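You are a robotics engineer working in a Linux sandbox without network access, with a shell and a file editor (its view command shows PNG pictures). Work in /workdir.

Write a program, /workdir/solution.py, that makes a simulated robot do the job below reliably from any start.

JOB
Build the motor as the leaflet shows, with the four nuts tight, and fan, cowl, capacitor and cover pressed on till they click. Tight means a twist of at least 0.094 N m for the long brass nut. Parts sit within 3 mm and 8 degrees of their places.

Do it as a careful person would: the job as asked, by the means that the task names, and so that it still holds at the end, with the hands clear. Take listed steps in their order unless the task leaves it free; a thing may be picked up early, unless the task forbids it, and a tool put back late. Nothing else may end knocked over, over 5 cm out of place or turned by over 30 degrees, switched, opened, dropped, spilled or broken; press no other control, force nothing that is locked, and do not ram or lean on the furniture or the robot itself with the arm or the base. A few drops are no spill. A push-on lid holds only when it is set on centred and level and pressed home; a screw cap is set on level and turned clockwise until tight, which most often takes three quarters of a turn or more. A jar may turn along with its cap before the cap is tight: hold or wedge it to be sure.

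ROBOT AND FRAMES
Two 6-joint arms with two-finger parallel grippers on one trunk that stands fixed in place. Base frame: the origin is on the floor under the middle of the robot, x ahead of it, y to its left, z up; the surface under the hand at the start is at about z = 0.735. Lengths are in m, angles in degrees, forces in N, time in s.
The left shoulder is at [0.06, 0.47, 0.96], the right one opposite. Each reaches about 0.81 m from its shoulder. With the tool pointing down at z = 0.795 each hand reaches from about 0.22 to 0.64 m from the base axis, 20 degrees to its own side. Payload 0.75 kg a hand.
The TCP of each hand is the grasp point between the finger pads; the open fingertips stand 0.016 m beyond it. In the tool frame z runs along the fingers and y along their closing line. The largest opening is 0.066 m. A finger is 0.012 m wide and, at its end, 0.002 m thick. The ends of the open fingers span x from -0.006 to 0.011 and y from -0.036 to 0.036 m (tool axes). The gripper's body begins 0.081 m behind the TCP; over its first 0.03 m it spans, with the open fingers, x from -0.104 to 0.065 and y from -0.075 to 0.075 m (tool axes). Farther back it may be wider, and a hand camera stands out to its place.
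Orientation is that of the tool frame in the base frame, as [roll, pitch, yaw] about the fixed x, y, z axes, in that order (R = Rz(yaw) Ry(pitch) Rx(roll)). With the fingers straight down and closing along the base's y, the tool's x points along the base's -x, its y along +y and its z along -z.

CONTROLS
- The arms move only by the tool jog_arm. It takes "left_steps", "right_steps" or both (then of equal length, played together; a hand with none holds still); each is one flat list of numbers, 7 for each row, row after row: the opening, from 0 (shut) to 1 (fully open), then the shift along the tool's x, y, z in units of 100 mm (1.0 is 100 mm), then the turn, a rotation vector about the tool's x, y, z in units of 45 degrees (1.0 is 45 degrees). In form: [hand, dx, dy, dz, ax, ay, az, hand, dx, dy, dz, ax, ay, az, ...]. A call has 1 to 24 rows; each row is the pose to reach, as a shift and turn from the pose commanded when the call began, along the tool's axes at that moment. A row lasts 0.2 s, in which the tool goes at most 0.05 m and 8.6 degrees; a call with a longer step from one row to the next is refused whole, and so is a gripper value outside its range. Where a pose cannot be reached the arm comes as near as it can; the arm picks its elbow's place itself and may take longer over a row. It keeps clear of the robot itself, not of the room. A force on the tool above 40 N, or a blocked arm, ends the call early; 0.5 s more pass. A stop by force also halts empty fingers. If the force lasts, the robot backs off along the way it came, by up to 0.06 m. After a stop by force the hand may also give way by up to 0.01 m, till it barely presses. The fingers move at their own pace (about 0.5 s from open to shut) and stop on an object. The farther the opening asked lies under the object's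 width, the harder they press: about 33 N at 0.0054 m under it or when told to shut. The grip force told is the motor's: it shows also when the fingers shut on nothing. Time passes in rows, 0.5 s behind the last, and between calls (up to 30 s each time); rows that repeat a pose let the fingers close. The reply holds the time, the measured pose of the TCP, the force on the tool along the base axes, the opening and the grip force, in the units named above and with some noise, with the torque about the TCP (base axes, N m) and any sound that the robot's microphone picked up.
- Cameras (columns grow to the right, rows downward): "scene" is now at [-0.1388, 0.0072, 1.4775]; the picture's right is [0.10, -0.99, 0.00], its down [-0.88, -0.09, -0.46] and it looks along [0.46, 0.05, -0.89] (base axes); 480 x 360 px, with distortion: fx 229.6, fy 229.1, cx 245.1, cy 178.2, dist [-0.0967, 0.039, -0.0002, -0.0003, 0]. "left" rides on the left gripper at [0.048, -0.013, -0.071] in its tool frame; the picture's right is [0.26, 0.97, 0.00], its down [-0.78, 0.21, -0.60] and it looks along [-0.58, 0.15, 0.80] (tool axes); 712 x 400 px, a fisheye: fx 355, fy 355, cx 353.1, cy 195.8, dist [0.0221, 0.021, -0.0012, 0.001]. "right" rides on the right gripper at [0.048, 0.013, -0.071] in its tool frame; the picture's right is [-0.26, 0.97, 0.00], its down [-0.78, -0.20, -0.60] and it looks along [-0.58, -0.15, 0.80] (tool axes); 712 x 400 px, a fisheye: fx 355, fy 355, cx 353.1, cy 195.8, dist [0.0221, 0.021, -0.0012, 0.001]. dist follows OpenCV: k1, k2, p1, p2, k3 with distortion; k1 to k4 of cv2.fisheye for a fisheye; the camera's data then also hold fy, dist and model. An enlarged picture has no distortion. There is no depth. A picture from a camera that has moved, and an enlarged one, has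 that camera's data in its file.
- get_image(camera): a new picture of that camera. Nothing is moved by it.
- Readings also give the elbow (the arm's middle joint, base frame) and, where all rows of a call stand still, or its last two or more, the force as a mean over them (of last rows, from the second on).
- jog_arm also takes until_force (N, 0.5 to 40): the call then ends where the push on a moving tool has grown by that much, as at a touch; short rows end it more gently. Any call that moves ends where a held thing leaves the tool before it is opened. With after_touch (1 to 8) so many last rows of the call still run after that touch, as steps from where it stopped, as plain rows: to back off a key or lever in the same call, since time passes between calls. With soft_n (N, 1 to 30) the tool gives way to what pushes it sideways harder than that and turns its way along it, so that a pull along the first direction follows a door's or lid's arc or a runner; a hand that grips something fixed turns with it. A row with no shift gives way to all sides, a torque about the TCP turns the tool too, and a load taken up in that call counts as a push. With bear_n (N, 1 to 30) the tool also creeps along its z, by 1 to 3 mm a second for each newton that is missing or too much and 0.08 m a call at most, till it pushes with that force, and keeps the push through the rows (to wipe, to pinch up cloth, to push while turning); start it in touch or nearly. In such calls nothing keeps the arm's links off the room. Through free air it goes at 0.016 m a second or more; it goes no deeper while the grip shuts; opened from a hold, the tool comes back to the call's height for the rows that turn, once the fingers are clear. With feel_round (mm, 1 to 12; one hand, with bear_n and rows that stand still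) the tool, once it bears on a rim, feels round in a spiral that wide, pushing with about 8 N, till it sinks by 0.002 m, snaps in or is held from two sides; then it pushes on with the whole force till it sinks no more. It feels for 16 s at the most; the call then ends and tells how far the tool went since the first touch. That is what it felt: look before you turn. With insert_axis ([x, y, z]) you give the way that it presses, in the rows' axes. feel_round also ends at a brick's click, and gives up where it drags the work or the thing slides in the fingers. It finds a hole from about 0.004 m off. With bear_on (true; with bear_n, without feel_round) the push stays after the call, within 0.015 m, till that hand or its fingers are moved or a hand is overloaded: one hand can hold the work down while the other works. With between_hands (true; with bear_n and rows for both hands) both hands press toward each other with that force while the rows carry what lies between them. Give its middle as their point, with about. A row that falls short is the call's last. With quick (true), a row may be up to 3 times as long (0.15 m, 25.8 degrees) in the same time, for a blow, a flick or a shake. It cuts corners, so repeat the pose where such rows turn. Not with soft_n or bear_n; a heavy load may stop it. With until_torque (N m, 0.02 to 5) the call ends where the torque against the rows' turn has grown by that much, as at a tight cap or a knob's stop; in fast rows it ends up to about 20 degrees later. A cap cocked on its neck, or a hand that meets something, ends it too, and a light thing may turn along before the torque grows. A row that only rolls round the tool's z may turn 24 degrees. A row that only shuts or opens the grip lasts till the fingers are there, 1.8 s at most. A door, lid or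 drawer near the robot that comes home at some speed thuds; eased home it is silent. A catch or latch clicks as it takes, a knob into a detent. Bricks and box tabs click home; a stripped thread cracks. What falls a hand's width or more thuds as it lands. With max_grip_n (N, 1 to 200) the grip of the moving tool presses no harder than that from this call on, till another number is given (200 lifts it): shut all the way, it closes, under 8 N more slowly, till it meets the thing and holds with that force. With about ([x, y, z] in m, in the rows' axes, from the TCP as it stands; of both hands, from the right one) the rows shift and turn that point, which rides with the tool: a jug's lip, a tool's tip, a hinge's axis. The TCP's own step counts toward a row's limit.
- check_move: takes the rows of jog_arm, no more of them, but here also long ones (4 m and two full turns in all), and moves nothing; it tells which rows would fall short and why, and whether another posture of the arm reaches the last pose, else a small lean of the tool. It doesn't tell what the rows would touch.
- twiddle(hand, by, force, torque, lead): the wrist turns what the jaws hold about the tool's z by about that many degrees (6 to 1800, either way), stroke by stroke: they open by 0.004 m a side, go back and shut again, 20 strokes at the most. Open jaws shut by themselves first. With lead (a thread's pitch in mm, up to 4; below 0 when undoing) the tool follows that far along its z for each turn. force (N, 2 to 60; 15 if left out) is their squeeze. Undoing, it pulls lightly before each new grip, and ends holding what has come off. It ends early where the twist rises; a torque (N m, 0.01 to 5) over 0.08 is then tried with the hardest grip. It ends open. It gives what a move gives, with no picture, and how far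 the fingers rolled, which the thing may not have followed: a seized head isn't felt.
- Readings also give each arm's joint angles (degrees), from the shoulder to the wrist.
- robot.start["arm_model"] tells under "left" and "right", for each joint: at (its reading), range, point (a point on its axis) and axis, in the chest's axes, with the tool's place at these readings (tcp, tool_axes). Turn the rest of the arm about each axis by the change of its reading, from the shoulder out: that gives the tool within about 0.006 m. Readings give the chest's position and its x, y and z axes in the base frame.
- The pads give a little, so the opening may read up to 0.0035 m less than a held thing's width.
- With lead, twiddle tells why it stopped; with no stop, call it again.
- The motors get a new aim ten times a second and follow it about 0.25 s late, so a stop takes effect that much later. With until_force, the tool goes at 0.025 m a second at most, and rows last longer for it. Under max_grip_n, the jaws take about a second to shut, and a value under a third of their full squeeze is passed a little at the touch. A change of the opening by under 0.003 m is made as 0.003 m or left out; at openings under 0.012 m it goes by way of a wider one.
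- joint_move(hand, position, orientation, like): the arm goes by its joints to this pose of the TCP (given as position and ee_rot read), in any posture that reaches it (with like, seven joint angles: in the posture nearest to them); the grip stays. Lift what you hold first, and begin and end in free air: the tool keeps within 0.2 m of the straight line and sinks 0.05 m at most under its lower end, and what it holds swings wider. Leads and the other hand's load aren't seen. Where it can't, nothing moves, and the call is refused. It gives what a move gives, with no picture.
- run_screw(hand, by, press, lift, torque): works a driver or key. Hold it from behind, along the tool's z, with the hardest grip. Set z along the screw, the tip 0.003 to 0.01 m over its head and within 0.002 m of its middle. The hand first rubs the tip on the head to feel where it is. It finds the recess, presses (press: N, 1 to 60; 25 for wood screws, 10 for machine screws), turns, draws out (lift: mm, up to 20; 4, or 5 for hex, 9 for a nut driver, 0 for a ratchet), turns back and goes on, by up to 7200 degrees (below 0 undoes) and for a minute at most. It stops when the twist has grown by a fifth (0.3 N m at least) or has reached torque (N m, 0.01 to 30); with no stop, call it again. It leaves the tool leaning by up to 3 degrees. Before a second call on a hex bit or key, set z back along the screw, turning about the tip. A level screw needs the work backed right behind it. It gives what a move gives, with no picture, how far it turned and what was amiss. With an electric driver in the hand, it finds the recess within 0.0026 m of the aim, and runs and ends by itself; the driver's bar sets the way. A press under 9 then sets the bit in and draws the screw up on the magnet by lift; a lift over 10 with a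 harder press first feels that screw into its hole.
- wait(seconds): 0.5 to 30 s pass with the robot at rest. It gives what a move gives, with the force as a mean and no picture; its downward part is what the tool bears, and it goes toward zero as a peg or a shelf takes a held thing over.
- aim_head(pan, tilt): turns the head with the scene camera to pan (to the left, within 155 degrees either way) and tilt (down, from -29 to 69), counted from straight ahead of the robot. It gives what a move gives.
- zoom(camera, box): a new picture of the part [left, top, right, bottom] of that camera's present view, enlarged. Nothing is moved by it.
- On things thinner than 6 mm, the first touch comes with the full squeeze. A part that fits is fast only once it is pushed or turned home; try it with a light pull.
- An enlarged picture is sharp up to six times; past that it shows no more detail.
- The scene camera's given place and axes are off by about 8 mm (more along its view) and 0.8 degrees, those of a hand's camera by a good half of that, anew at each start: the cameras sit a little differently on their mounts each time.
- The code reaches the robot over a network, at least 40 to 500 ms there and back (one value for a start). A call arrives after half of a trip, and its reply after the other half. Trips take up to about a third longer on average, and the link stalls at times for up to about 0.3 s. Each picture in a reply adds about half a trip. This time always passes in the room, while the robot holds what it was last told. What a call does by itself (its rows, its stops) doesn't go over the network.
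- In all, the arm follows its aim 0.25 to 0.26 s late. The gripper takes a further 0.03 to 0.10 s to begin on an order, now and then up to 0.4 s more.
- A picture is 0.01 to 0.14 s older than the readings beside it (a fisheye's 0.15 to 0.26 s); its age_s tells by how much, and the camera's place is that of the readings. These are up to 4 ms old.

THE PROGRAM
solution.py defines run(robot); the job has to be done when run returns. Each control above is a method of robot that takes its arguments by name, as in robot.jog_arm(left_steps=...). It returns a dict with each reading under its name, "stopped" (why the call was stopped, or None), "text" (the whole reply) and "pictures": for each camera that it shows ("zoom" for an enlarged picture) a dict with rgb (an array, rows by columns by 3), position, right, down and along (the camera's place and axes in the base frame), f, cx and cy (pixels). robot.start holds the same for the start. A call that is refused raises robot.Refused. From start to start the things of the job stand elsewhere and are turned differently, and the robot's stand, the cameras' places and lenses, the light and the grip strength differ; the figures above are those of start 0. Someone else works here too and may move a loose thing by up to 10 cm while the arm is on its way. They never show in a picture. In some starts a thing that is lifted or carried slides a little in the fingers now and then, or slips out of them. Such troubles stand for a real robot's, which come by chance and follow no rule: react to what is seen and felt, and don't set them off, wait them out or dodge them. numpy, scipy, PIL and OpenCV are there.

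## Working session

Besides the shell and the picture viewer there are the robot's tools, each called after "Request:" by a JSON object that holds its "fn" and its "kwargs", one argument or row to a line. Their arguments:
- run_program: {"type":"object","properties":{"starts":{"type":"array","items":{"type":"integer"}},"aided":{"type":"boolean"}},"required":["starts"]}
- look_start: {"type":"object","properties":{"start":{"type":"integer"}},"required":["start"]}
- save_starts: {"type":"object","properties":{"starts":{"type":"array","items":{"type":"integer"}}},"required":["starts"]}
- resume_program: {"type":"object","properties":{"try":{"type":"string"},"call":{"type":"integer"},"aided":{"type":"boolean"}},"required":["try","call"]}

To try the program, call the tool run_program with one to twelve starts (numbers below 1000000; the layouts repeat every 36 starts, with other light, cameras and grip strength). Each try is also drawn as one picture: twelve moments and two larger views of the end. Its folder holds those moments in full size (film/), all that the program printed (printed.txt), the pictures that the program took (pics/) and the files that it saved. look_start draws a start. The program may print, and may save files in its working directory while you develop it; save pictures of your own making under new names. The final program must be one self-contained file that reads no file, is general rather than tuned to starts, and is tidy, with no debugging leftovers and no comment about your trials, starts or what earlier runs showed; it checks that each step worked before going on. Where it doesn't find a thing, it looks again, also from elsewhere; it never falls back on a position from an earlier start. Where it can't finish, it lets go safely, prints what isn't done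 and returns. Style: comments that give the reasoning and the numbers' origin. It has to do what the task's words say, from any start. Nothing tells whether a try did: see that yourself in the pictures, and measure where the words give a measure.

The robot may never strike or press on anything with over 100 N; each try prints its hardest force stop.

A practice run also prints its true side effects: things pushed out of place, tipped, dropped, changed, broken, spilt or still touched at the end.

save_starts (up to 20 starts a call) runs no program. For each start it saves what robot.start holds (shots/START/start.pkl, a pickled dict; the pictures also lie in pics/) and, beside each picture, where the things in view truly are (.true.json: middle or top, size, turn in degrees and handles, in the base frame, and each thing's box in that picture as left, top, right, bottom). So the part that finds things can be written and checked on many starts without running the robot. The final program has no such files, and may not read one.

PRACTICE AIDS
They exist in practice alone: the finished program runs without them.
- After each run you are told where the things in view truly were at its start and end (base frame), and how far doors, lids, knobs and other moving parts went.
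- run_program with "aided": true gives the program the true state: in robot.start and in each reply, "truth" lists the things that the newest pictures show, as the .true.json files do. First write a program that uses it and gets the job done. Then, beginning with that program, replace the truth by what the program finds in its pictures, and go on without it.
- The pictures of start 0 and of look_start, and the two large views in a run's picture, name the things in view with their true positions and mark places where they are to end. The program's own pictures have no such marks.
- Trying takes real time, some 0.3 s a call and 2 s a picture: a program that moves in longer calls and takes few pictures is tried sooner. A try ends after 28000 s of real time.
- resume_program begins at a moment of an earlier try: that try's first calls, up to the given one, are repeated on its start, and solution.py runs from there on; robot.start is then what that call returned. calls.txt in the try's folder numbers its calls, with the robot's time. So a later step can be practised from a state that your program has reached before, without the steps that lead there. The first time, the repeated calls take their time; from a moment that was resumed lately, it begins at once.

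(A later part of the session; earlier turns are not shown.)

```bash
cd /workdir && cat src/m6_find.py src/m3_shapes.py
```

```text
# ---------------------------------------------------------------- finding loose parts

def spread(across, up, tilt, turn):
    return np.array([across * MM, across * MM, up * MM, tilt * DEG, tilt * DEG, turn * DEG])


def turns(kind, step):
    """Turns about its axis that cover all looks of a part, `step` metres apart at its rim."""
    period = 2 * np.pi / kind.fold if kind.fold else 0
    return np.linspace(0, period, 1 + int(period * kind.radius / step), endpoint=False)


def set_down(kind, R, at, level):
    """The pose in which a part, turned by R, has its middle over `at` and its lowest point at `level`."""
    middle = R @ kind.middle
    return pose([at[0] - middle[0], at[1] - middle[1], level - (kind.hull @ R[2]).min() * (R[2, 2] < 0.999)], R)


def on_side(kind, heading):
    """Lying with its top toward `heading`; a hexagon lies on a flat."""
    return rot_z(heading) @ rot_y(np.pi / 2) @ rot_z(np.pi / 2)


def tipped(tilt, toward):
    """The turn that tips an upright part's top toward a heading."""
    return rot(rot_z(toward) @ [0, tilt, 0])


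def resting_poses(kind, view, pixel, reach, lying):
    """The ways in which a part seen within `reach` metres of a pixel may rest there."""
    attitudes = ([on_side(kind, a * DEG) for a in range(0, 180 if kind is NUT else 360, 10)] if lying
                 else [rot_z(a) for a in turns(kind, 4 * MM)])
    poses = []
    for level, margin in ((0, reach), (TABLE, -reach)):
        at = view.on_level(pixel, level + (kind.radius if lying else kind.height / 2))[0]
        if floor_under(at, margin) == level:
            poses += [set_down(kind, R, at, level) for R in attitudes]
    # A wide part that stands over the tray's edge tips outward till its rim meets the table.
    at = view.on_level(pixel, TABLE / 3 + kind.height / 2)[0]
    beyond = np.r_[at[:2] - np.array(TRAY[1]) * MM, np.array(TRAY[0]) * MM - at[:2]]
    if not lying and kind.radius > 20 * MM and -reach < beyond.max() < kind.size + reach:
        poses += [set_down(kind, tipped(tilt * DEG, beyond.argmax() * np.pi / 2) @ R, at, TABLE) for tilt in (14, 22, 30) for R in attitudes]
    return poses


def propped_poses(kind, view, pixel):
    """The ways in which a fallen part at a pixel may be propped up on a holder or on another part."""
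    poses = []
    for tilt, toward, spin in itertools.product((15, 30, 45), range(0, 360, 30), turns(kind, 12 * MM)):
        R = tipped(tilt * DEG, toward * DEG) @ rot_z(spin)
        middle = apply(set_down(kind, R, (0, 0), 0), kind.middle)
        poses.append(set_down(kind, R, view.on_level(pixel, middle[2])[0], 0))
    return poses


def leans(T):
    return 5 * DEG < tilt_of(T) < 60 * DEG


def rests(kind, T):
    """Could a part stay at T: not on its edge, not in the tray, and not hanging beside it?"""
    hull = apply(T, kind.hull)
    if lies(T) and not kind.lies or (hull[:, 2] - floor_under(hull, -3 * MM)).min() < (-6 if leans(T) else -3) * MM:
        return False
    return hull[:, 2].min() < TABLE + 4 * MM or floor_under(apply(T, kind.middle), 4 * MM) == 0


def slid_to_floor(view, kind, T):
    """A leaning part, moved along the line of sight till its lowest point is on the table or the tray."""
    hull, sight = apply(T, kind.hull), T[:3, 3] - view.camera[:3, 3]
    lowest = hull[hull[:, 2].argmin()]
    return shifted(T, sight * (floor_under(lowest, -8 * MM) + 1 * MM - lowest[2]) / sight[2])


def doubt_for(kind, T, doubt):
    """A round part's turn about its own axis cannot be seen, so a fit has to leave it alone."""
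    return doubt if kind.fold or lies(T) else np.r_[doubt[:5], 1e-4]


def refine(view, kind, T, reaches):
    """Fit a resting part to one view: only a leaning one may change its tilt and height."""
    return fit([(view, kind.shape)], T, doubt_for(kind, T, spread(4, 3, 6, 8) if leans(T) else spread(4, 0.3, 0.4, 8)), reaches)


def likeness(view, kind, wood):
    """0 to 1 for each pixel: has it the colour of this kind of part?"""
    light = 2 * np.log(view.smooth(1.5)) - wood
    red, blue, tolerance, _ = kind.colour
    like = np.exp(-((light[..., 0] - light[..., 1] - red) ** 2 + (light[..., 2] - light[..., 1] - blue) ** 2) / (2 * tolerance ** 2))
    return like * (light[..., 1] < -0.5) if kind.colour is BLACK else like


def pixel_grid(view, step=4):
    height, width = view.rgb.shape[:2]
    return np.stack(np.meshgrid(np.arange(step // 2, width, step), np.arange(step // 2, height, step)), -1)


def judge(view, kind, T, wood):
    """0 to 1: how well a view bears out the edges and the colour of a part at T."""
    P, uv, normal = view.outline(kind.shape, T)
    eye = apply(inverse(T), view.camera[:3, 3])
    if not rests(kind, T) or len(P) < 0.3 * (~kind.shape.hides(kind.shape.outline(eye)[0], eye, 0.1 * MM)).sum():
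        return 0.0
    scale = view.pixels_per_metre(P.mean(0))
    pixels = np.random.default_rng(0).uniform(uv.min(0) - 8 * MM * scale, uv.max(0) + 8 * MM * scale, (800, 2))
    pixels = pixels[view.contains(pixels) & ~view.blocked(view.on_level(pixels, P[:, 2].mean()))]
    behind, like = apply(inverse(T), view.on_level(pixels, 2 * TABLE)), sample(likeness(view, kind, wood), pixels)
    inside, around = kind.shape.hides(behind, eye, 0.3 * MM), ~kind.shape.hides(behind, eye, -2.5 * MM)
    # The colour has to end where the part ends: the leaflet, too, is grey and full of edges.
    contrast = like[inside].sum() / max(inside.sum(), 1) - 2 * np.percentile(np.r_[like[around], 0], 70)
    fits, colour = view.edge_fit(uv, normal, 1.0), contrast / kind.colour[3]
    if kind.size < 25 * MM:
        return fits.mean() * np.clip(colour, 0, 1)
    # Straight edges abound on the bench, but only a big part itself shows its edges in all four directions.
    # That outweighs its colour, which on bare metal depends on the surroundings.
    angle = np.arctan2(normal[:, 1], normal[:, 0])
    sector = np.round((angle - np.angle(np.exp(2j * angle).sum()) / 2) / (np.pi / 4)) % 4
    weakest = min([fits[sector == k].mean() for k in range(4) if (sector == k).sum() > 3], default=0)
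    edges = (fits.mean() + weakest) / 2 if lies(T) else fits.mean()
    return edges * np.clip(max(colour, (weakest - 0.35) / 0.2), 0, 1)


def slide(view, kind, guesses, reach, grain):
    """The guessed poses, each slid to where it fits a view best; the best first."""
    slid = [seek(view, kind.shape, [T], reach, grain) for T in guesses]
    return [T for T, _ in sorted(slid, key=lambda found: -found[1])]


def likeliest(views, shape, guesses):
    """The dozen of many poses whose edges show best in the views, roughly fitted."""
    def score(T):
        outlines = [(view, *view.outline(shape, T)[1:]) for view in views]
        return sum(view.edge_fit(uv, normal, 3.0).mean() for view, uv, normal in outlines if len(uv) > 12)

    return [fit([(view, shape) for view in views], T, spread(2, 3, 6, 10), np.array([3, 3, 2, 2]) * MM)[0]
            for T in sorted(guesses, key=score, reverse=True)[:12]]


def examine(view, kind, guesses, reach, wood):
    """The pose near the guessed ones that a view bears out best, as its score and the pose."""
    slid = [T for T in slide(view, kind, guesses, reach, np.clip(kind.size / 15, 0.7 * MM, 2 * MM)) if leans(T) or rests(kind, T)]
    fitted = [refine(view, kind, T, np.array([2.5, 2, 1.5, 1, 1]) * MM)[0] for T in slid[:6]]
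    fitted = [slid_to_floor(view, kind, T) if leans(T) else T for T in fitted]
    return max([(judge(view, kind, T, wood), T) for T in fitted], key=lambda found: found[0], default=(0, None))


class Search:
    """A search for the parts whose places are unknown, in views of one camera. Those that are found join the bench."""

    def __init__(self, bench, views, close=False):
        self.bench, self.views, self.close = bench, views, close
        self.floors, self.free, wood, anything = [], [], [], []
        for view in views:
            view.blockers += bench.solids() + bench.fixed[1:]
            grid = pixel_grid(view).reshape(-1, 2)
            floor = view.on_level(grid, 0)
            self.floors.append(floor)
            self.free.append(~view.blocked(floor, -2.5 * MM) & (floor_under(floor, 0.14) == 0)
                             & (floor[:, 0] > TABLE_FRONT) & (floor[:, 0] < LEAFLET))
            view.blockers.append((TRAY_SHAPE, np.eye(4)))
            anything.append(view.tone[grid[:, 1], grid[:, 0]])
            wood.append(anything[-1][self.free[-1] & (floor_under(floor) == 0)])
        self.wood = 2 * np.log(np.median(np.vstack(wood if sum(map(len, wood)) > 30 else anything), axis=0))

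    def seeds(self, kind):
        """The best-seen patches of the kind's colour, as views and pixels."""
        found = []
        for view, floor, clear in zip(self.views, self.floors, self.free):
            grid = pixel_grid(view)
            if clear.any():
                radius = min(kind.size, 1.3 * kind.radius) * view.pixels_per_metre(np.median(floor[clear], axis=0)) / 4
                like = likeness(view, kind, self.wood)[grid[..., 1], grid[..., 0]] * clear.reshape(grid.shape[:2])
                mass = cv2.GaussianBlur(like.astype(np.float32), (0, 0), 0.6 * radius, borderType=cv2.BORDER_CONSTANT)
                mass -= cv2.GaussianBlur(like.astype(np.float32), (0, 0), 2 * radius)
                for row, column in np.argwhere((mass == cv2.dilate(mass, np.ones((5, 5)))) & (mass > kind.colour[3] / 5)):
                    aside = np.abs(grid[row, column] / view.rgb.shape[1::-1] - 0.5).max()
                    found.append((mass[row, column] * (1 - aside), view, grid[row, column]))
        kept = []
        for _, view, pixel in sorted(found, key=lambda seed: -seed[0]):
            at = view.on_level(pixel, kind.height / 2)[0]
            if all(np.linalg.norm(at - other) > max(kind.size, 15 * MM) for *_, other in kept):
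                kept.append((view, pixel, at))
        return [seed[:2] for seed in kept[:self.bench.missing(kind) + 5]]

    def at_seed(self, kind, view, pixel):
        reach = max(9 * MM, 0.6 * kind.size)
        found, foot = (0, None), view.on_level(pixel, kind.radius / 3) * [1, 1, 0] + 2 * MM * UP
        propped = self.close and not kind.lies and self.bench.prop_near(foot, kind.size + 5 * MM)
        # The rarer a way of resting, the better it has to fit.
        for likely, handicap, poses in ((True, 0, lambda: resting_poses(kind, view, pixel, reach, False)),
                                        (kind.lies, 0.05, lambda: resting_poses(kind, view, pixel, reach, True)),
                                        (propped, 0.08, lambda: propped_poses(kind, view, pixel))):
            if likely and found[0] < 0.55:
                score, T = examine(view, kind, poses(), reach, self.wood)
                if score - handicap > found[0] and (not leans(T) or self.bench.prop_near(apply(T, kind.hull), 5 * MM)):
                    found = (score - handicap, T)
        return found

    def confirm(self, part):
        """The score of a part where it is believed to be; its pose changes only if that is clearly off."""
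        score, T = max([examine(view, part.kind, [part.pose], 5 * MM, self.wood) for view in self.views
                        if view.contains(view.project(part.middle))[0]], key=lambda found: found[0], default=(0, None))
        if score > 0.25 and np.linalg.norm(apply(T, part.kind.middle) - part.middle) > 3 * MM:
            part.pose = T
        return score

    def admit(self, part):
        if self.bench.missing(part.kind) and self.bench.room(part.middle[None], floor=False) > 0:
            self.bench.parts.append(part)
            back = inverse(part.pose)
            for view, floor, free in zip(self.views, self.floors, self.free):
                view.blockers.append((part.kind.shape, part.pose))
                free &= ~part.kind.shape.hides(apply(back, floor), apply(back, view.camera[:3, 3]), -2.5 * MM)

    def run(self, believed, enough):
        """Admit what scores `enough`, or a little less where it was believed to be; returns the doubtful finds."""
        hints = []
        # Big parts come before small ones, as what has been found explains its patch of colour.
        for kind in KIT:
            doubtful = []
            for part in believed:
                if part.kind is kind:
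                    score = self.confirm(part)
                    self.admit(part) if score > enough - 0.12 else doubtful.append((score, part))
            # From afar, a small look-alike must not stand in for a part that is merely hard to see in its old place.
            trusted = self.close or not doubtful or kind.size > 15 * MM
            finds = [self.at_seed(kind, *seed) for seed in self.seeds(kind)] if self.bench.missing(kind) else []
            for score, T in sorted(finds, key=lambda found: -found[0]):
                if trusted and score > enough:
                    self.admit(Part(kind, T))
                elif score > 0.15:
                    doubtful.append((score, Part(kind, T)))
            hints += [part for _, part in sorted(doubtful, key=lambda found: -found[0])]
        return hints
def fingers(width):
    """Both fingers in the tool frame, `width` (m) apart. Only the three sharp outlines of each are edges."""
    shape, h = Shape(), width / MM / 2
    for s in (1, -1):
        shape.line((8.5, s * h, 16), (-1.25, s * h, 16), 10)
        shape.line((-1.25, s * h, 16), (-15.7, s * (h + 3.95), -24), 20)
        shape.line((8.5, s * (h + 2.1), 16), (14.5, s * (h + 15.2), -14), 20)
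    return shape


def hand_solids(width):
    """What of a hand can hide things: the rail, the housing beside it and the fingers."""
    shape, h = Shape().prism(rectangle(28, 75, 0), -111, -81).prism(rectangle(38, 24, 0, (-66, 0)), -135, -84), width / 2
    for s in (1, -1):
        # Each face as a normal and a point on it: inner, outer, the two flanks, tip, root.
        faces = [((0, -s, -0.099), (0, s * h, 16 * MM)), ((0, s, 0.437), (0, s * (h + 2.1 * MM), 16 * MM)),
                 ((1, 0, 0.2), (8.5 * MM, 0, 16 * MM)), ((-1, 0, 0.361), (-1.25 * MM, 0, 16 * MM)),
                 ((0, 0, 1), (0, 0, 16 * MM)), ((0, 0, -1), (0, 0, -60 * MM))]
        shape.hulls.append(np.array([[*unit(n), unit(n) @ p] for n, p in faces]))
    return shape


ROD, ROD_TOP, FLANGE_TOP, SEAT_TOP = 28.0, 131.9, 41.65, 51.2
CUP, CUP_TOP, BOX, BOX_TOP = (0, 72.0), 27.85, (0, -72.0), 33.5


def motor_base():
    shape = Shape().rounded_block(50, 95, 0, 8.1, 2.25, count=20).tube(0, 28, 0, 34)
    shape.loop(rectangle(36.85, 36.85, FLANGE_TOP), 14).loop(rectangle(36.85, 36.85, 34), 10)
    shape.prism(rectangle(36.85, 36.85, 0), 34, FLANGE_TOP)
    for x, y, _ in rectangle(ROD, ROD, 0):
        shape.wall(2.9, FLANGE_TOP + 2, ROD_TOP - 2, (x, y), 14).ring(2, ROD_TOP, (x, y), 10)
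        shape.tube(0, 2.9, FLANGE_TOP, ROD_TOP - 1, (x, y))
    for x, y, _ in rectangle(40.05, 84.6, 0):  # bolt heads
        shape.ring(3.75, 11.05, (x, y), 10)
    shape.ring(25.4, 46.75).ring(23.6, 46.75).tube(23.6, 25.4, FLANGE_TOP, 46.75)  # spigot
    shape.ring(16.3, SEAT_TOP).ring(13.1, SEAT_TOP).tube(13.1, 16.3, FLANGE_TOP, SEAT_TOP).ring(6.5, 41.75, count=20)
    shape.ring(15.85, CUP_TOP, CUP, 24).ring(13.8, CUP_TOP, CUP, 24).wall(15.85, 8.1, CUP_TOP, CUP, 5)
    shape.tube(13.8, 15.85, 8.1, CUP_TOP, CUP)
    shape.loop(rectangle(24.95, 18.7, BOX_TOP, BOX)).loop(rectangle(22.4, 16.2, BOX_TOP, BOX), 6)
    return shape.prism(rectangle(24.95, 18.7, 0, BOX), 8.1, BOX_TOP)


BASE = motor_base()


def hexagon(z):
    return [(7.45 * np.cos(a), 7.45 * np.sin(a), z) for a in np.radians(np.arange(0, 360, 60))]


def nut_shape():
    shape = Shape().prism(hexagon(0), 0, 18)
    for z in (0, 18):
        shape.loop(hexagon(z), 5).ring(3.35, z, count=18)
    for a, b in zip(hexagon(0), hexagon(18)):
        shape.line(a, b, 7)
    return shape


def rotor_shape():
    shape = Shape().ring(3.75, 127, count=20).ring(5, 125.8, count=20).wall(5, 88, 125, count=20).wall(5, 2, 32, count=12)
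    shape.ring(6.9, 85.6, count=20).ring(8.4, 82, count=20).ring(14.25, 81.8).ring(14.4, 38.7).wall(15.4, 44, 77, count=16)
    return shape.tube(0, 5, 1, 125.8).tube(0, 14.25, 38.7, 81.8).tube(0, 15.4, 43.3, 77.3)


def shield_shape():
    shape = Shape().ring(5.9, 24, count=24).ring(25.6, 24).ring(26.6, 23.1).ring(29.9, 16).ring(29.9, 10.3)
    shape.wall(26.6, 16, 23, count=3).tube(5.9, 26.6, 3, 23.1).tube(5.9, 29.9, 10.3, 16).tube(5.9, 16.3, 0, 24)
    for x, y, _ in rectangle(ROD, ROD, 0):
        shape.ring(8, 16, (x, y), 20).ring(3.55, 16, (x, y), 14).ring(8, 10.3, (x, y), 20).tube(3.55, 8, 10.3, 16, (x, y))
    return shape


def fan_shape():
    shape = Shape().ring(25, 1.5, count=60).ring(9, 13.1, count=30).ring(8.05, 14.1, count=30).tube(0, 25, 0, 1.5).tube(0, 9, 0, 13.1)
    for R in (rot_z(blade * 40 * DEG) for blade in range(9)):
        for side in (0.9, -0.9):
            shape.line(R @ [10, side, 12.4], R @ [24.8, side, 12.4], 5)
        shape.line(R @ [24.8, 0, 2], R @ [24.8, 0, 12.4], 3).prism(np.array(rectangle(7.9, 0.9, 0, (16.9, 0))) @ R.T, 0, 12.4)
    return shape


def cowl_shape():
    shape = Shape().ring(30, 0, count=60).wall(30, 0, 33, count=14).tube(27, 30, 0, 33).tube(0, 30, 31, 33)
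    for r in (30, 27, 23.3, 21, 17.8, 15.5, 12.3, 10.1, 6.9):  # the grille
        shape.ring(r, 32.95, count=int(1.5 * r))
    return shape


def spring_shape():
    """A thin ring with three waves."""
    shape, a = Shape().tube(8.6, 12.7, 0.5, 1.5), np.arange(60) * 6 * DEG
    for r, wave in ((12.68, 0.47), (8.58, 0.40)):
        shape.edge(np.c_[r * np.cos(a), r * np.sin(a), 1 + wave * np.cos(3 * a)],
                    np.c_[-r * np.sin(a), r * np.cos(a), -3 * wave * np.sin(3 * a)], 0)
    return shape


# Colours as the logarithms of red and of blue over green, less those of the tray's wood (which takes out a
# camera's colour cast); then a tolerance, and the least share of a part's picture that has the colour.
GREY, TEAL, BLACK = (-0.135, 0.265, 0.05, 0.14), (-0.64, 0.19, 0.15, 0.2), (-0.16, 0.33, 0.08, 0.4)
BRASS, GOLD, ORANGE = (0.22, -0.66, 0.2, 0.2), (0.05, -0.35, 0.1, 0.15), (0.5, -0.5, 0.15, 0.2)
BLUE_BAND = (-0.37, 0.82, 0.17, 0.04)


class Kind:
    """A kind of part, its frame at the middle of its foot.

    `fold`: its symmetry about z (0 if round). `grip`: the height of the fingertips when they hold it; if it is
    `flat`, that of their lower corners. `holds`: the ways to take it, each as the hand's heading (degrees, None
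    for any), the width between the pads and how far ahead of the axis they touch. `squeeze`: the grip force.
    `weight`: in N, where it matters. `lies`: it can rest on its side.
    """

    def __init__(self, name, shape, colour, radius, height, grip, holds, fold=0, flat=False, squeeze=200, weight=0.0, lies=False):
        self.name, self.shape, self.colour, self.holds, self.fold = name, shape, colour, holds, fold
        self.flat, self.squeeze, self.weight, self.lies = flat, squeeze, weight, lies
        self.radius, self.height, self.grip = radius * MM, height * MM, grip * MM
        self.middle, self.size = np.array([0, 0, self.height / 2]), np.hypot(self.radius, self.height / 2)
        round_ = np.arange(0, 360, 22.5) * DEG
        self.hull = np.vstack([shape.edges[shape.edges[:, 6] == 0, :3], shape.outline((0, 0, 1))[0]]
                              + [np.c_[x + r * np.cos(round_), y + r * np.sin(round_), np.full(16, z)]
                                 for x, y, _, r, low, high in shape.tubes for z in (low, high)])


SPRING = Kind("wave spring", spring_shape(), GOLD, 13, 2, -1.5, [(None, 25.4, 0)], fold=3, flat=True, squeeze=12)
BEARING = Kind("bearing", Shape().ring(12.75, 8, count=50).ring(11.05, 8, count=50).ring(7.07, 8).ring(5.85, 8, count=30)
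               .ring(5.15, 7.25, count=30).ring(12.9, 0.6, count=50).wall(12.9, 1, 7.5, count=5).tube(5.15, 12.9, 0.6, 7.9),
               GREY, 13, 8, 4.8, [(None, 25.8, 0)], flat=True)
STATOR = Kind("stator", Shape().ring(30, 72, count=70).ring(28, 72).ring(27, 71, count=60).ring(30, 0, count=70).ring(17.2, 56)
              .wall(30, 0, 72, count=24).tube(27, 30, 0, 71).tube(17.2, 27, 14, 56),
              TEAL, 30, 72, 62, [(None, 60, 0)], weight=4.3, lies=True)
ROTOR = Kind("rotor", rotor_shape(), GREY, 15.5, 127, 112, [(None, 10, 0)], weight=2.2, lies=True)
SHIELD = Kind("top end shield", shield_shape(), GREY, 47.6, 24, 18.5, [(None, 53.2, 0)], fold=4, flat=True)
WASHER = Kind("washer", Shape().ring(7.35, 2).ring(3.55, 2, count=30).ring(7.5, 0.2).tube(3.55, 7.4, 0.2, 2),
              GREY, 7.5, 2, -3, [(None, 15, 0)], flat=True, squeeze=12)
NUT = Kind("nut", nut_shape(), BRASS, 7.5, 18, 11.5, [(0, 12.9, 0)], fold=6, lies=True)
SLINGER = Kind("slinger ring", Shape().ring(10, 5, count=50).ring(5.9, 5, count=30).ring(5.05, 4.3, count=30).ring(10, 0.1, count=50)
               .wall(10, 0, 5, count=3).tube(5.05, 10, 0.1, 5), ORANGE, 10, 5, 1.5, [(None, 20, 0)], flat=True, squeeze=12)
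FAN = Kind("fan", fan_shape(), GREY, 25, 14, 5, [(None, 50, 0)], fold=9, flat=True, squeeze=20)
COWL = Kind("cowl", cowl_shape(), TEAL, 30, 33, 24, [(None, 60, 0)], squeeze=20, lies=True)
CAPACITOR = Kind("capacitor", Shape().ring(10.95, 52.3).ring(12.5, 50.9).ring(12.5, 40).ring(12.5, 30.1).ring(12.5, 1.5)
                 .wall(12.5, 2, 50, count=20).tube(0, 12.5, 1.5, 50.9),
                 BLUE_BAND, 12.5, 52.3, 40, [(None, 25, 0)], squeeze=20, lies=True)
COVER = Kind("cover", Shape().rounded_block(24.9, 18.9, 6.4, 16.4, 1.2, count=14).loop(rectangle(21.3, 15.3, 0.3), 8)
             .prism(rectangle(21.3, 15.3, 0), 0.3, 6.4), BLACK, 31, 16.4, 9.5, [(0, 37.8, 0), (90, 49.8, 0)], fold=2, flat=True, squeeze=20)
KIT = {STATOR: 1, COWL: 1, COVER: 1, SHIELD: 1, FAN: 1, ROTOR: 1, CAPACITOR: 1, NUT: 4, BEARING: 2, SLINGER: 1, SPRING: 1, WASHER: 4}


class Part:
    def __init__(self, kind, T):
        self.kind, self.pose, self.fitted = kind, T, False

    @property
    def middle(self):
        return apply(self.pose, self.kind.middle)


# The kit's tray, 12 mm thick, with its holders at fixed places about the motor (mm).
TRAY, TABLE, TABLE_FRONT, LEAFLET = ((-175, -440), (155, 440)), -12 * MM, -230 * MM, 218 * MM
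NESTS = [(SPRING, (-125, 160, 8)), (BEARING, (-125, 220, 6)), (BEARING, (-125, 280, 6)), (SLINGER, (85, 280, 6))]
NESTS += [(WASHER, (-130, -150 - 48 * k, 8)) for k in range(4)]
ROTOR_STAND = (-26, 277)


def fixtures():
    shape = Shape().tube(5.4, 19, 0, 34.6, ROTOR_STAND)
    for kind, (x, y, z) in NESTS:
        if kind in (SPRING, WASHER):
            shape.prism(rectangle(kind.radius / MM + 6, 0.42 * kind.radius / MM, 0, (x, y)), 0, z)
        else:
            shape.tube(0, 6, 0, z, (x, y))
    for y in (435, -435):  # handles
        shape.prism(rectangle(72, 10, 0, (-10, y)), 0, 40)
    return shape


FIXTURES = fixtures()
# The tray's solid ends a little under its top, so that it hides nothing that lies on it.
TRAY_SHAPE = Shape().loop(rectangle(165, 440, 0, (-10, 0)), 60).prism(rectangle(163, 438, 0, (-10, 0)), -12, -1.5)
```

```bash
cd /workdir && cat src/m2_vision.py; cat tmp/mockA.txt tmp/mockB.txt | cut -c1-260
```

```text
# ---------------------------------------------------------------- models of solid things

class Shape:
    """A rigid thing: the edges that a camera sees on it, and the solids that hide edges and block hands.

    All sizes are given in mm. An edge with a radius is a rounded one or a cylinder's wall: it shows
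    where the line of sight grazes it.
    """

    def __init__(self):
        self.edges = np.zeros((0, 7))  # point, tangent, signed radius
        self.tubes, self.hulls = [], []

    def edge(self, points, tangents, radius):
        for r in (radius, -radius) if radius else (0,):
            self.edges = np.vstack([self.edges, np.c_[points * MM, unit(tangents), np.full(len(points), r * MM)]])
        return self

    def line(self, a, b, count=10, radius=0):
        a, b = np.array(a, float), np.array(b, float)
        share = (np.arange(count)[:, None] + 0.75) / (count + 0.5)
        return self.edge(a + share * (b - a), np.tile(b - a, (count, 1)), radius)

    def loop(self, corners, count=10, radius=0):
        for a, b in zip(corners, np.roll(corners, 1, axis=0)):
            self.line(a, b, count, radius)
        return self

    def ring(self, r, z, at=(0, 0), count=40, radius=0):
        a = (np.arange(count) + 0.3) * 2 * np.pi / count
        points = np.c_[at[0] + r * np.cos(a), at[1] + r * np.sin(a), np.full(count, z)]
        return self.edge(points, np.c_[-np.sin(a), np.cos(a), 0 * a], radius)

    def wall(self, r, low, high, at=(0, 0), count=10):
        return self.line((*at, low), (*at, high), count, r)

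    def tube(self, inner, outer, low, high, at=(0, 0)):
        self.tubes.append(np.array([*at, inner, outer, low, high]) * MM)
        return self

    def prism(self, outline, low, high):
        """A convex solid on a counter-clockwise outline."""
        outline = np.array(outline, float)[:, :2] * MM
        along = np.roll(outline, -1, axis=0) - outline
        normal = unit(np.c_[along[:, 1], -along[:, 0]])
        self.hulls.append(np.vstack([np.c_[normal, 0 * normal[:, 0], (normal * outline).sum(1)],
                                     [0, 0, 1, high * MM], [0, 0, -1, -low * MM]]))
        return self

    def rounded_block(self, hx, hy, low, high, radius, at=(0, 0), count=16):
        for z in (low + radius, high - radius):
            self.loop(rectangle(hx - radius, hy - radius, z, at), count, radius)
        self.prism(rectangle(hx - radius, hy - radius, 0, at), low, high)
        return self.prism(rectangle(hx, hy, 0, at), low + radius, high - radius)

    def add(self, other, T):
        """Take in another shape that stands upright at T."""
        R, p = T[:3, :3], T[:3, 3]
        self.edges = np.vstack([self.edges, np.c_[apply(T, other.edges[:, :3]), other.edges[:, 3:6] @ R.T, other.edges[:, 6]]])
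        self.tubes += [np.r_[apply(T, [*tube[:2], 0])[:2], tube[2:4], tube[4:] + p[2]] for tube in other.tubes]
        self.hulls += [np.c_[hull[:, :3] @ R.T, hull[:, 3] + hull[:, :3] @ R.T @ p] for hull in other.hulls]
        return self

    def outline(self, eye):
        """The edges' points and tangents as seen from `eye`, both in the shape's own frame."""
        P, T, r = self.edges[:, :3], self.edges[:, 3:6], self.edges[:, 6:]
        out = eye - P
        out -= (out * T).sum(1, keepdims=True) * T
        far = np.maximum(np.linalg.norm(out, axis=1, keepdims=True), np.abs(r) + 1e-6)
        out /= far
        return P + r * r / far * out + r * np.sqrt(1 - (r / far) ** 2) * np.cross(T, out), T

    def hides(self, P, eye, skin):
        """Which points lie behind the solids, each made thinner by `skin`."""
        D = eye - P
        D = np.where(np.abs(D) < 1e-9, 1e-9, D)
        flat = D[:, 0] ** 2 + D[:, 1] ** 2
        hidden = np.zeros(len(P), bool)
        for x, y, inner, outer, low, high in self.tubes:
            ox, oy = P[:, 0] - x, P[:, 1] - y
            mid = -(ox * D[:, 0] + oy * D[:, 1]) / flat
            miss = (ox * ox + oy * oy) / flat - mid * mid
            half = np.sqrt(np.maximum((outer - skin) ** 2 / flat - miss, 0))
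            t0, t1 = (low + skin - P[:, 2]) / D[:, 2], (high - skin - P[:, 2]) / D[:, 2]
            enter = np.maximum(np.maximum(mid - half, np.minimum(t0, t1)), 0)
            leave = np.minimum(np.minimum(mid + half, np.maximum(t0, t1)), 1)
            bore = np.sqrt(np.maximum((inner + skin) ** 2 / flat - miss, 0)) * (inner > 0)
            hidden |= (enter < leave) & ~((mid - bore <= enter) & (leave <= mid + bore))
        for hull in self.hulls:
            speed = D @ hull[:, :3].T
            t = (hull[:, 3] - skin - P @ hull[:, :3].T) / np.where(np.abs(speed) < 1e-12, 1e-12, speed)
            enter = np.where(speed < 0, t, 0).max(1, initial=0)
            hidden |= enter < np.where(speed >= 0, t, 1).min(1, initial=1)
        return hidden

    def distance(self, P, beyond=np.inf):
        """How far points lie outside the solids (a lower bound near the corners of prisms), up to `beyond`."""
        gap = np.full(len(P), beyond)
        if not len(P):
            return gap
        least, most = P.min(0), P.max(0)
        for x, y, inner, outer, low, high in self.tubes:
            if (least < np.array([x + outer, y + outer, high]) + beyond).all() and (most > np.array([x - outer, y - outer, low]) - beyond).all():
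                r = np.hypot(P[:, 0] - x, P[:, 1] - y)
                dr = np.maximum(r - outer, inner - r) if inner else r - outer
                dz = np.maximum(low - P[:, 2], P[:, 2] - high)
                gap = np.minimum(gap, np.where((dr > 0) & (dz > 0), np.hypot(dr, dz), np.maximum(dr, dz)))
        for hull in self.hulls:
            if (np.minimum(hull[:, :3] * least, hull[:, :3] * most).sum(1) - hull[:, 3]).max() < beyond:
                gap = np.minimum(gap, (hull[:, :3] @ P.T - hull[:, 3:]).max(0))
        return gap


def rectangle(hx, hy, z, at=(0, 0)):
    return [(at[0] + sx * hx, at[1] + sy * hy, z) for sx, sy in ((1, 1), (-1, 1), (-1, -1), (1, -1))]


# ---------------------------------------------------------------- pictures

class View:
    """A picture with its lens, the camera's pose as best known, and what is known to block the sight."""

    def __init__(self, picture, camera=None, blockers=()):
        self.rgb = picture["rgb"]
        self.focal = np.array([picture["f"], picture.get("fy", picture["f"])])
        self.centre = np.array([picture["cx"], picture["cy"]])
        self.model, self.dist = picture.get("model"), picture.get("dist")
        self.given = pose(picture["position"], Rotation.from_matrix(
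            np.array([picture["right"], picture["down"], picture["along"]]).T).as_matrix())
        self.camera = self.given if camera is None else camera
        self.blockers = list(blockers)
        # The square root evens out the grain between dark and bright parts.
        self.tone = np.sqrt(self.rgb.astype(np.float32) + 4)
        self._smooth = {}

    def smooth(self, sigma):
        if sigma not in self._smooth:
            self._smooth[sigma] = cv2.GaussianBlur(self.tone, (0, 0), sigma)
        return self._smooth[sigma]

    def project(self, points):
        X = apply(inverse(self.camera), np.atleast_2d(points))
        if self.model == "fisheye":
            r = np.maximum(np.hypot(X[:, 0], X[:, 1]), 1e-12)
            angle = np.arctan2(r, X[:, 2])
            xy = X[:, :2] * (angle * np.polyval([*self.dist[::-1], 1], angle ** 2) / r)[:, None]
        else:
            xy = X[:, :2] / np.maximum(X[:, 2:], 1e-4)
            if self.model:  # the head camera's tangential terms are under a tenth of a pixel
                xy = xy * np.polyval([self.dist[1], self.dist[0], 1], (xy ** 2).sum(1))[:, None]
        return xy * self.focal + self.centre

    def rays(self, pixels):
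        xy = (np.atleast_2d(pixels) - self.centre) / self.focal
        seen = np.maximum(np.linalg.norm(xy, axis=1), 1e-12)
        r = seen
        if self.model:
            terms = [*self.dist[::-1], 1] if self.model == "fisheye" else [self.dist[1], self.dist[0], 1]
            for _ in range(8):
                r = seen / np.polyval(terms, r * r)
        angle = r if self.model == "fisheye" else np.arctan(r)
        return np.c_[xy * (np.sin(angle) / seen)[:, None], np.cos(angle)] @ self.camera[:3, :3].T

    def on_level(self, pixels, z):
        eye, rays = self.camera[:3, 3], self.rays(pixels)
        return eye + rays * ((z - eye[2]) / np.minimum(rays[:, 2], -1e-3))[:, None]

    def pixels_per_metre(self, point):
        X = apply(inverse(self.camera), point)
        return self.focal[0] / (np.linalg.norm(X) if self.model == "fisheye" else max(X[2], 0.02))

    def contains(self, pixels, margin=3):
        height, width = self.rgb.shape[:2]
        return ((pixels >= margin) & (pixels <= [width - 1 - margin, height - 1 - margin])).all(-1)

    def blocked(self, points, skin=-1.0 * MM):
        hidden = np.zeros(len(points), bool)
        for shape, T in self.blockers:
            back = inverse(T)
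            hidden |= shape.hides(apply(back, points), apply(back, self.camera[:3, 3]), skin)
        return hidden

    def outline(self, shape, T):
        """The visible edge points of a shape at T: in space, in the picture, and the normals there."""
        eye = apply(inverse(T), self.camera[:3, 3])
        P, tangent = shape.outline(eye)
        seen = ~shape.hides(P, eye, 0.1 * MM)
        P, tangent = apply(T, P[seen]), tangent[seen] @ T[:3, :3].T
        uv = self.project(P)
        seen = self.contains(uv) & ~self.blocked(P)
        P, uv = P[seen], uv[seen]
        along = unit(self.project(P + 1e-4 * tangent[seen]) - uv)
        return P, uv, np.c_[along[:, 1], -along[:, 0]]

    def edges_near(self, uv, normal, reach):
        """For each point, the offset along its normal (pixels) and the strength of the likeliest edge."""
        steps = np.arange(-reach - 1.5, reach + 1.6, 0.5)
        across = np.c_[-normal[:, 1], normal[:, 0]]
        profile = sum(sample(self.smooth(0.9), (uv + k * across)[:, None] + steps[:, None] * normal[:, None])
                      for k in (-1.5, 0, 1.5)) / 3
        slope, steps = np.linalg.norm(profile[:, 2:] - profile[:, :-2], axis=2), steps[1:-1]
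        middle = slope[:, 1:-1]
        merit = np.where((middle >= slope[:, :-2]) & (middle > slope[:, 2:]),
                         np.sqrt(middle) * np.exp(-(steps[1:-1] / reach) ** 2), 0)
        i, j = np.arange(len(uv)), merit.argmax(1) + 1
        a, b, c = slope[i, j - 1], slope[i, j], slope[i, j + 1]
        offset = steps[j] + 0.25 * np.clip((a - c) / np.minimum(a - 2 * b + c, -1e-6), -1, 1)
        return offset, b * (merit.max(1) > 0)

    def edge_fit(self, uv, normal, sigma):
        """0 to 1 for each point: is there an edge that runs the expected way?"""
        key = ("slopes", sigma)
        if key not in self._smooth:
            gx, gy = (cv2.Sobel(self.smooth(sigma), cv2.CV_32F, k, 1 - k, scale=sigma / 8) for k in (1, 0))
            xx, xy, yy = (gx * gx).sum(2), (gx * gy).sum(2), (gy * gy).sum(2)
            # Doubled angle, as light-to-dark and dark-to-light count alike; 0.2 is a faint but real edge.
            self._smooth[key] = np.dstack([xx - yy, 2 * xy]) / (xx + yy + 0.2 ** 2)[..., None]
        doubled = np.stack([normal[..., 0] ** 2 - normal[..., 1] ** 2, 2 * normal[..., 0] * normal[..., 1]], -1)
        agree = (sample(self._smooth[key], uv, cv2.BORDER_CONSTANT) * doubled).sum(-1)
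        return np.maximum(agree, 0) ** 2


def sample(image, pixels, border=cv2.BORDER_REPLICATE):
    """Bilinear samples at an array of pixel positions of two or three dimensions."""
    grid = np.asarray(pixels, np.float32)
    out = cv2.remap(image, grid if grid.ndim == 3 else grid[None], None, cv2.INTER_LINEAR, borderMode=border)
    return out if grid.ndim == 3 else out[0]


# ---------------------------------------------------------------- fitting models to pictures

def seek(view, shape, guesses, radius, grain, level=True):
    """Slide each guessed pose over the picture, `radius` metres at most; return the best pose and its score.

    The pose found keeps its height if `level`, else its distance from the camera.
    """
    best = (guesses[0], 0.0)
    for T in guesses:
        P, uv, normal = view.outline(shape, T)
        if len(P) < 12:
            continue
        keep = slice(None, None, 1 + len(P) // 250)
        middle = P.mean(0)
        scale = view.pixels_per_metre(middle)
        step = float(np.clip(round(grain * scale), 1, 6))
        ticks = np.arange(-int(radius * scale / step), int(radius * scale / step) + 1) * step
        shifts = np.array([s for s in itertools.product(ticks, ticks) if np.hypot(*s) <= radius * scale])
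        scores = np.concatenate([view.edge_fit(uv[keep] + part[:, None], normal[keep], step).mean(1)
                                 for part in np.array_split(shifts, 1 + len(shifts) // 4000)])
        if scores.max() > best[1]:
            pixel, eye = view.project(middle) + shifts[scores.argmax()], view.camera[:3, 3]
            there = (view.on_level(pixel, middle[2]) if level
                     else eye + view.rays(pixel) * np.linalg.norm(middle - eye))[0]
            best = (shifted(T, there - middle), scores.max())
    return best


def fit(items, T, spread, reaches, prior=None):
    """Refine a pose on the edges of (view, shape) pairs.

    `spread` gives the standard deviations of shift and turn about `prior` (or T); `reaches` how far
    (metres) edges are sought in each round. Returns the pose and the share of edge points that agree.
    """
    prior = T if prior is None else prior
    stiff = np.diag(1 / np.square(spread))
    agree = 0.0
    for reach in reaches:
        rows, misses, trust, slack = [], [], [], []
        for view, shape in items:
            P, uv, normal = view.outline(shape, T)
            if len(P) < 6:
                continue
            scale = view.pixels_per_metre(P.mean(0))
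            offset, strength = view.edges_near(uv, normal, max(reach * scale, 2.0))
            pull = np.column_stack([((view.project(P + d) - uv) * normal).sum(1) / 1e-4 for d in 1e-4 * np.eye(3)])
            rows.append(np.c_[pull, np.cross(P - T[:3, 3], pull)] / scale)
            misses.append(offset / scale)
            trust.append(np.clip((strength - 0.1) / 0.4, 0, 1))
            slack.append(np.full(len(P), max(reach / 3, 0.6 / scale)))
        if not rows:
            return T, 0.0
        J, miss, trust, slack = (np.concatenate(x) for x in (rows, misses, trust, slack))
        step = np.zeros(6)
        for _ in range(4):
            weight = trust / (1 + ((miss - J @ step) / slack) ** 2) ** 2
            # Neighbouring points share the model's errors: all together count as 40 points good to 0.15 mm.
            weight = weight * min(1, 40 / max(weight.sum(), 1e-9)) / np.maximum(0.15 * MM, slack / 3) ** 2
            step = np.linalg.solve(J.T * weight @ J + stiff, J.T @ (weight * miss) - stiff @ difference(T, prior))
        T = nudged(T, step)
        agree = np.mean((np.abs(miss - J @ step) < 1.5 * slack) & (trust > 0.2))
    return T, agree
```

```bash
cd /workdir && for d in runs/022_* runs/023_*; do echo $d $(stat -c %y $d/calls.txt | cut -c12-19) $(ls $d/pics | wc -l) $(wc -l < $d/calls.txt); done; cat src/*.py | grep -v '# DEV' | awk '{l=length($0); if(l>150)a++; else if(l>140)b++; else if(l>130)c++; else if(l>120)d++} END{print a,b,c,d}'; cat tmp/mockA.txt tmp/mockB.txt | cut -c1-260
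```

```text
runs/022_start32 00:00:00 918 1828
runs/022_start33 00:00:00 654 1581
runs/022_start34 00:00:00 698 1572
runs/022_start35 00:00:00 774 1649
runs/022_start56 00:00:00 678 1538
runs/022_start57 00:00:00 752 1703
runs/022_start59 00:00:00 750 1695
runs/022_start62 00:00:00 638 1443
runs/022_start63 00:00:00 750 1607
runs/022_start64 00:00:00 710 1651
runs/022_start65 00:00:00 702 1607
runs/022_start74 00:00:00 836 1674
runs/023_start721 00:00:00 76 66
runs/023_start723 00:00:00 74 64
runs/023_start727 00:00:00 74 64
runs/023_start728 00:00:00 76 66
runs/023_start734 00:00:00 76 66
runs/023_start735 00:00:00 74 64
runs/023_start736 00:00:00 74 64
runs/023_start737 00:00:00 76 66
runs/023_start738 00:00:00 74 64
runs/023_start739 00:00:00 74 64
 7 24 52
```

```bash
cd /workdir && cat ed.py; cat devlog.py; cat exp11.py
```

```text
def sub(f,a,b,n=1):
    t=open(f).read(); assert t.count(a)>=1,(f,a); open(f,'w').write(t.replace(a,b) if n==0 else t.replace(a,b,n))
def between(f,a,b,new):
    t=open(f).read(); i=t.index(a); j=t.index(b,i) if b else len(t); open(f,'w').write(t[:i]+new+t[j:])
M1,M2,M3,M4,M5,M6,M7,M8,M9=['/workdir/src/'+x for x in ('m1_geom.py','m2_vision.py','m3_shapes.py','m4_arm.py','m5_plan.py','m6_find.py','m7_setup.py','m8_handle.py','m9_job.py')]
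M8='/workdir/src/m8_look.py'; MA='/workdir/src/m9_a_fit.py'; MB='/workdir/src/m9_b_job.py'
import pickle, time, traceback, os, base64, zlib
np.set_printoptions(precision=2, suppress=True, linewidth=200)
def d6(d): return f"{d[:3]*1000} {np.degrees(d[3:])}"
class Log:
    def __init__(s, robot): s.r=robot; s.log=[('start',{},robot.start)]; s.start=robot.start; s.Refused=robot.Refused; s.notes=[]; s.truth={}
    def __getattr__(s, n):
        def f(**k):
            t0=time.time(); rep=getattr(s.r,n)(**k); keep=dict(rep); keep['real']=time.time()-t0
            if rep.get('pictures'): keep['pictures']={c:{a:b for a,b in p.items() if a!='rgb'} for c,p in rep['pictures'].items()}
            s.log.append((n,k,keep)); return rep
        return f
    def note(s, tag, **k): s.notes.append((len(s.log)-1,tag,k))
    def save(s): pickle.dump((s.log,s.notes),open('log.pkl','wb'))
def _globals_by_id(): return {id(v):k for k,v in globals().items() if isinstance(v,(Kind,Shape,Goal,type)) or callable(v)}
def freeze(obj):
    import io; names=_globals_by_id()
    class P(pickle.Pickler):
        def persistent_id(s,o):
            if isinstance(o,Log): return ('robot',)
            if isinstance(o,(Kind,Shape)) and id(o) in names: return ('g',names[id(o)])
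            if isinstance(o,type) and o.__module__==Kind.__module__: return ('g',o.__name__)
            if isinstance(o,np.ndarray) and o.ndim==3 and o.size>50000: return ('z',o.shape,str(o.dtype))
            if isinstance(o,dict) and 'truth' in o: return ('d',pickle.dumps({k:v for k,v in o.items() if k not in('truth','pictures')}))
        def reducer_override(s,o):
            if type(o).__module__==Kind.__module__ and not isinstance(o,type): return (object.__new__,(type(o),),o.__dict__)
            return NotImplemented
    b=io.BytesIO(); P(b,2).dump(obj); return base64.b64encode(zlib.compress(b.getvalue())).decode()
def thaw(text,robot):
    import io
    class U(pickle.Unpickler):
        def persistent_load(s,p): return robot if p[0]=='robot' else globals()[p[1]] if p[0]=='g' else np.zeros(p[1],p[2]) if p[0]=='z' else pickle.loads(p[1])
    return U(io.BytesIO(zlib.decompress(base64.b64decode(text)))).load()
def checkpoint(robot,name,obj):
    robot.wait(seconds=0.5); robot.note('checkpoint',name=name,state=freeze(obj)); robot.save()
def run(robot):
    t0=time.time(); c0=time.process_time(); robot=Log(robot)
    try: main(robot)
    except Exception: print(traceback.format_exc()); say(traceback.format_exc()[-300:])
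    robot.save(); say('calls',len(robot.log),'real %.0f cpu %.0f'%(time.time()-t0,time.process_time()-c0))
import builtins
_out=open('out.txt','w')
def print(*a,**k): builtins.print(*a,file=_out,flush=True)
def say(*a): print(*a); builtins.print(*a)

def describe(pl):
    T=pl.tool(0)
    return (f"{pl.part.kind.name} {pl.arm.side} lean {pl.grasp.lean/DEG:.0f} head {np.degrees(np.arctan2(-T[0,1],T[1,1])):.0f} cost {pl.cost:.1f}"+(f" drag {pl.drag/MM}" if pl.drag is not None and pl.drag.any() else '')
            +' above'*pl.from_above+(f" -> spot {pl.goal.at/MM} lying {pl.goal.lying} tilt {tilt_of(pl.R)/DEG:.0f}" if isinstance(pl.goal,Spot) else '')+(' ahead %.1f'%(pl.grasp.style[2]/MM) if pl.grasp.style[2] else ''))
class Stop(BaseException): pass
def main(robot):
    cap=globals().get('CAP',2000); nuts=globals().get('NUTS','place'); tries=globals().get('TRIES',4)
    call=Link.call
    def capped(self,control,**k):
        if self.readings['time_s']>cap: raise Stop()
        return call(self,control,**k)
    Link.call=capped
    def persist(self, work):
        for attempt in range(tries):
            try:
                if attempt:
                    self.free_hands()
                    if not any(arm.load for arm in self.arms): self.survey()
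                return work(attempt)
            except Trouble as trouble:
                say(f"  t={self.link.readings['time_s']:.0f} {trouble}"); last=trouble
        raise last
    Fitter.persist=persist
    done=[]
    try:
        m=Mechanic(robot); steps=leaflet(m.bench.base); broken=False
        m.persist(lambda attempt: attempt or m.survey())
        for name,goals in steps:
            if broken and name not in ('cover','capacitor'): continue
            print('=====',name,'t=%.0f call %d'%(m.link.readings['time_s'],len(robot.log))); robot.note('step',name=name)
            try:
                if goals[0].kind is NUT and nuts=='full': m.fit_nuts(goals)
                else:
                    for goal in goals: m.persist(lambda attempt: m.put_in(goal,attempt))
                done.append('%s %.0f'%(name.split()[-1][:4],m.link.readings['time_s']))
            except Exception as e:
                say('FAILED',name,repr(e)); print(traceback.format_exc()); broken=broken or name in ('stator','rotor','top end shield')
                try: m.stand_down()
                except Exception as e: say('stand_down',repr(e)); print(traceback.format_exc())
            robot.save()
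        m.stand_down()
    except Stop: say('time cap')
    finally: say(', '.join(done))
```

```bash
cd /workdir && ls runs/022_start32 | head -20; sed -n '1,6p;300,304p' runs/022_start32/calls.txt | cut -c1-400; ls runs/022_start32/pics | head -5; cat runs/022_start32/pics/$(ls runs/022_start32/pics | grep json | sed -n 40p) | head -c 700; echo; cat runs/022_start32/printed.txt | head -20
```

```text
calls.txt
film
film.png
log.pkl
out.txt
pics
printed.txt
solution.py
1 2.1 s joint_move
2 3.7 s joint_move
3 4.9 s aim_head
4 6.0 s wait
5 6.1 s get_image
6 6.3 s zoom
300 529.8 s zoom
301 531.2 s jog_arm
302 532.9 s jog_arm
303 534.9 s jog_arm
304 536.1 s jog_arm
000_left.json
000_left.png
000_right.json
000_right.png
000_scene.json
{"position": [0.2662, 0.0391, 0.8295], "right": [-0.844, 0.5086, -0.1708], "down": [0.039, 0.3756, 0.9259], "along": [0.5351, 0.7748, -0.3368], "f": 920.1, "cx": 312.7, "cy": 591.2, "age_s": 0.199}
  t=616 the washer has shifted in the fingers
  t=2498 the fan has not stayed in its place
  t=2561 no fan is to be seen
  t=2652 no fan is to be seen
  t=2741 no fan is to be seen
  t=2820 no fan is to be seen
  t=2895 no fan is to be seen
FAILED fan Trouble('no fan is to be seen')
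spri 211, bear 280, stat 355, roto 437, bear 495, shie 554, wash 833, nuts 2343, ring 2397, cowl 3009, cove 3096, capa 3260
calls 1829 real 8380 cpu 467
```

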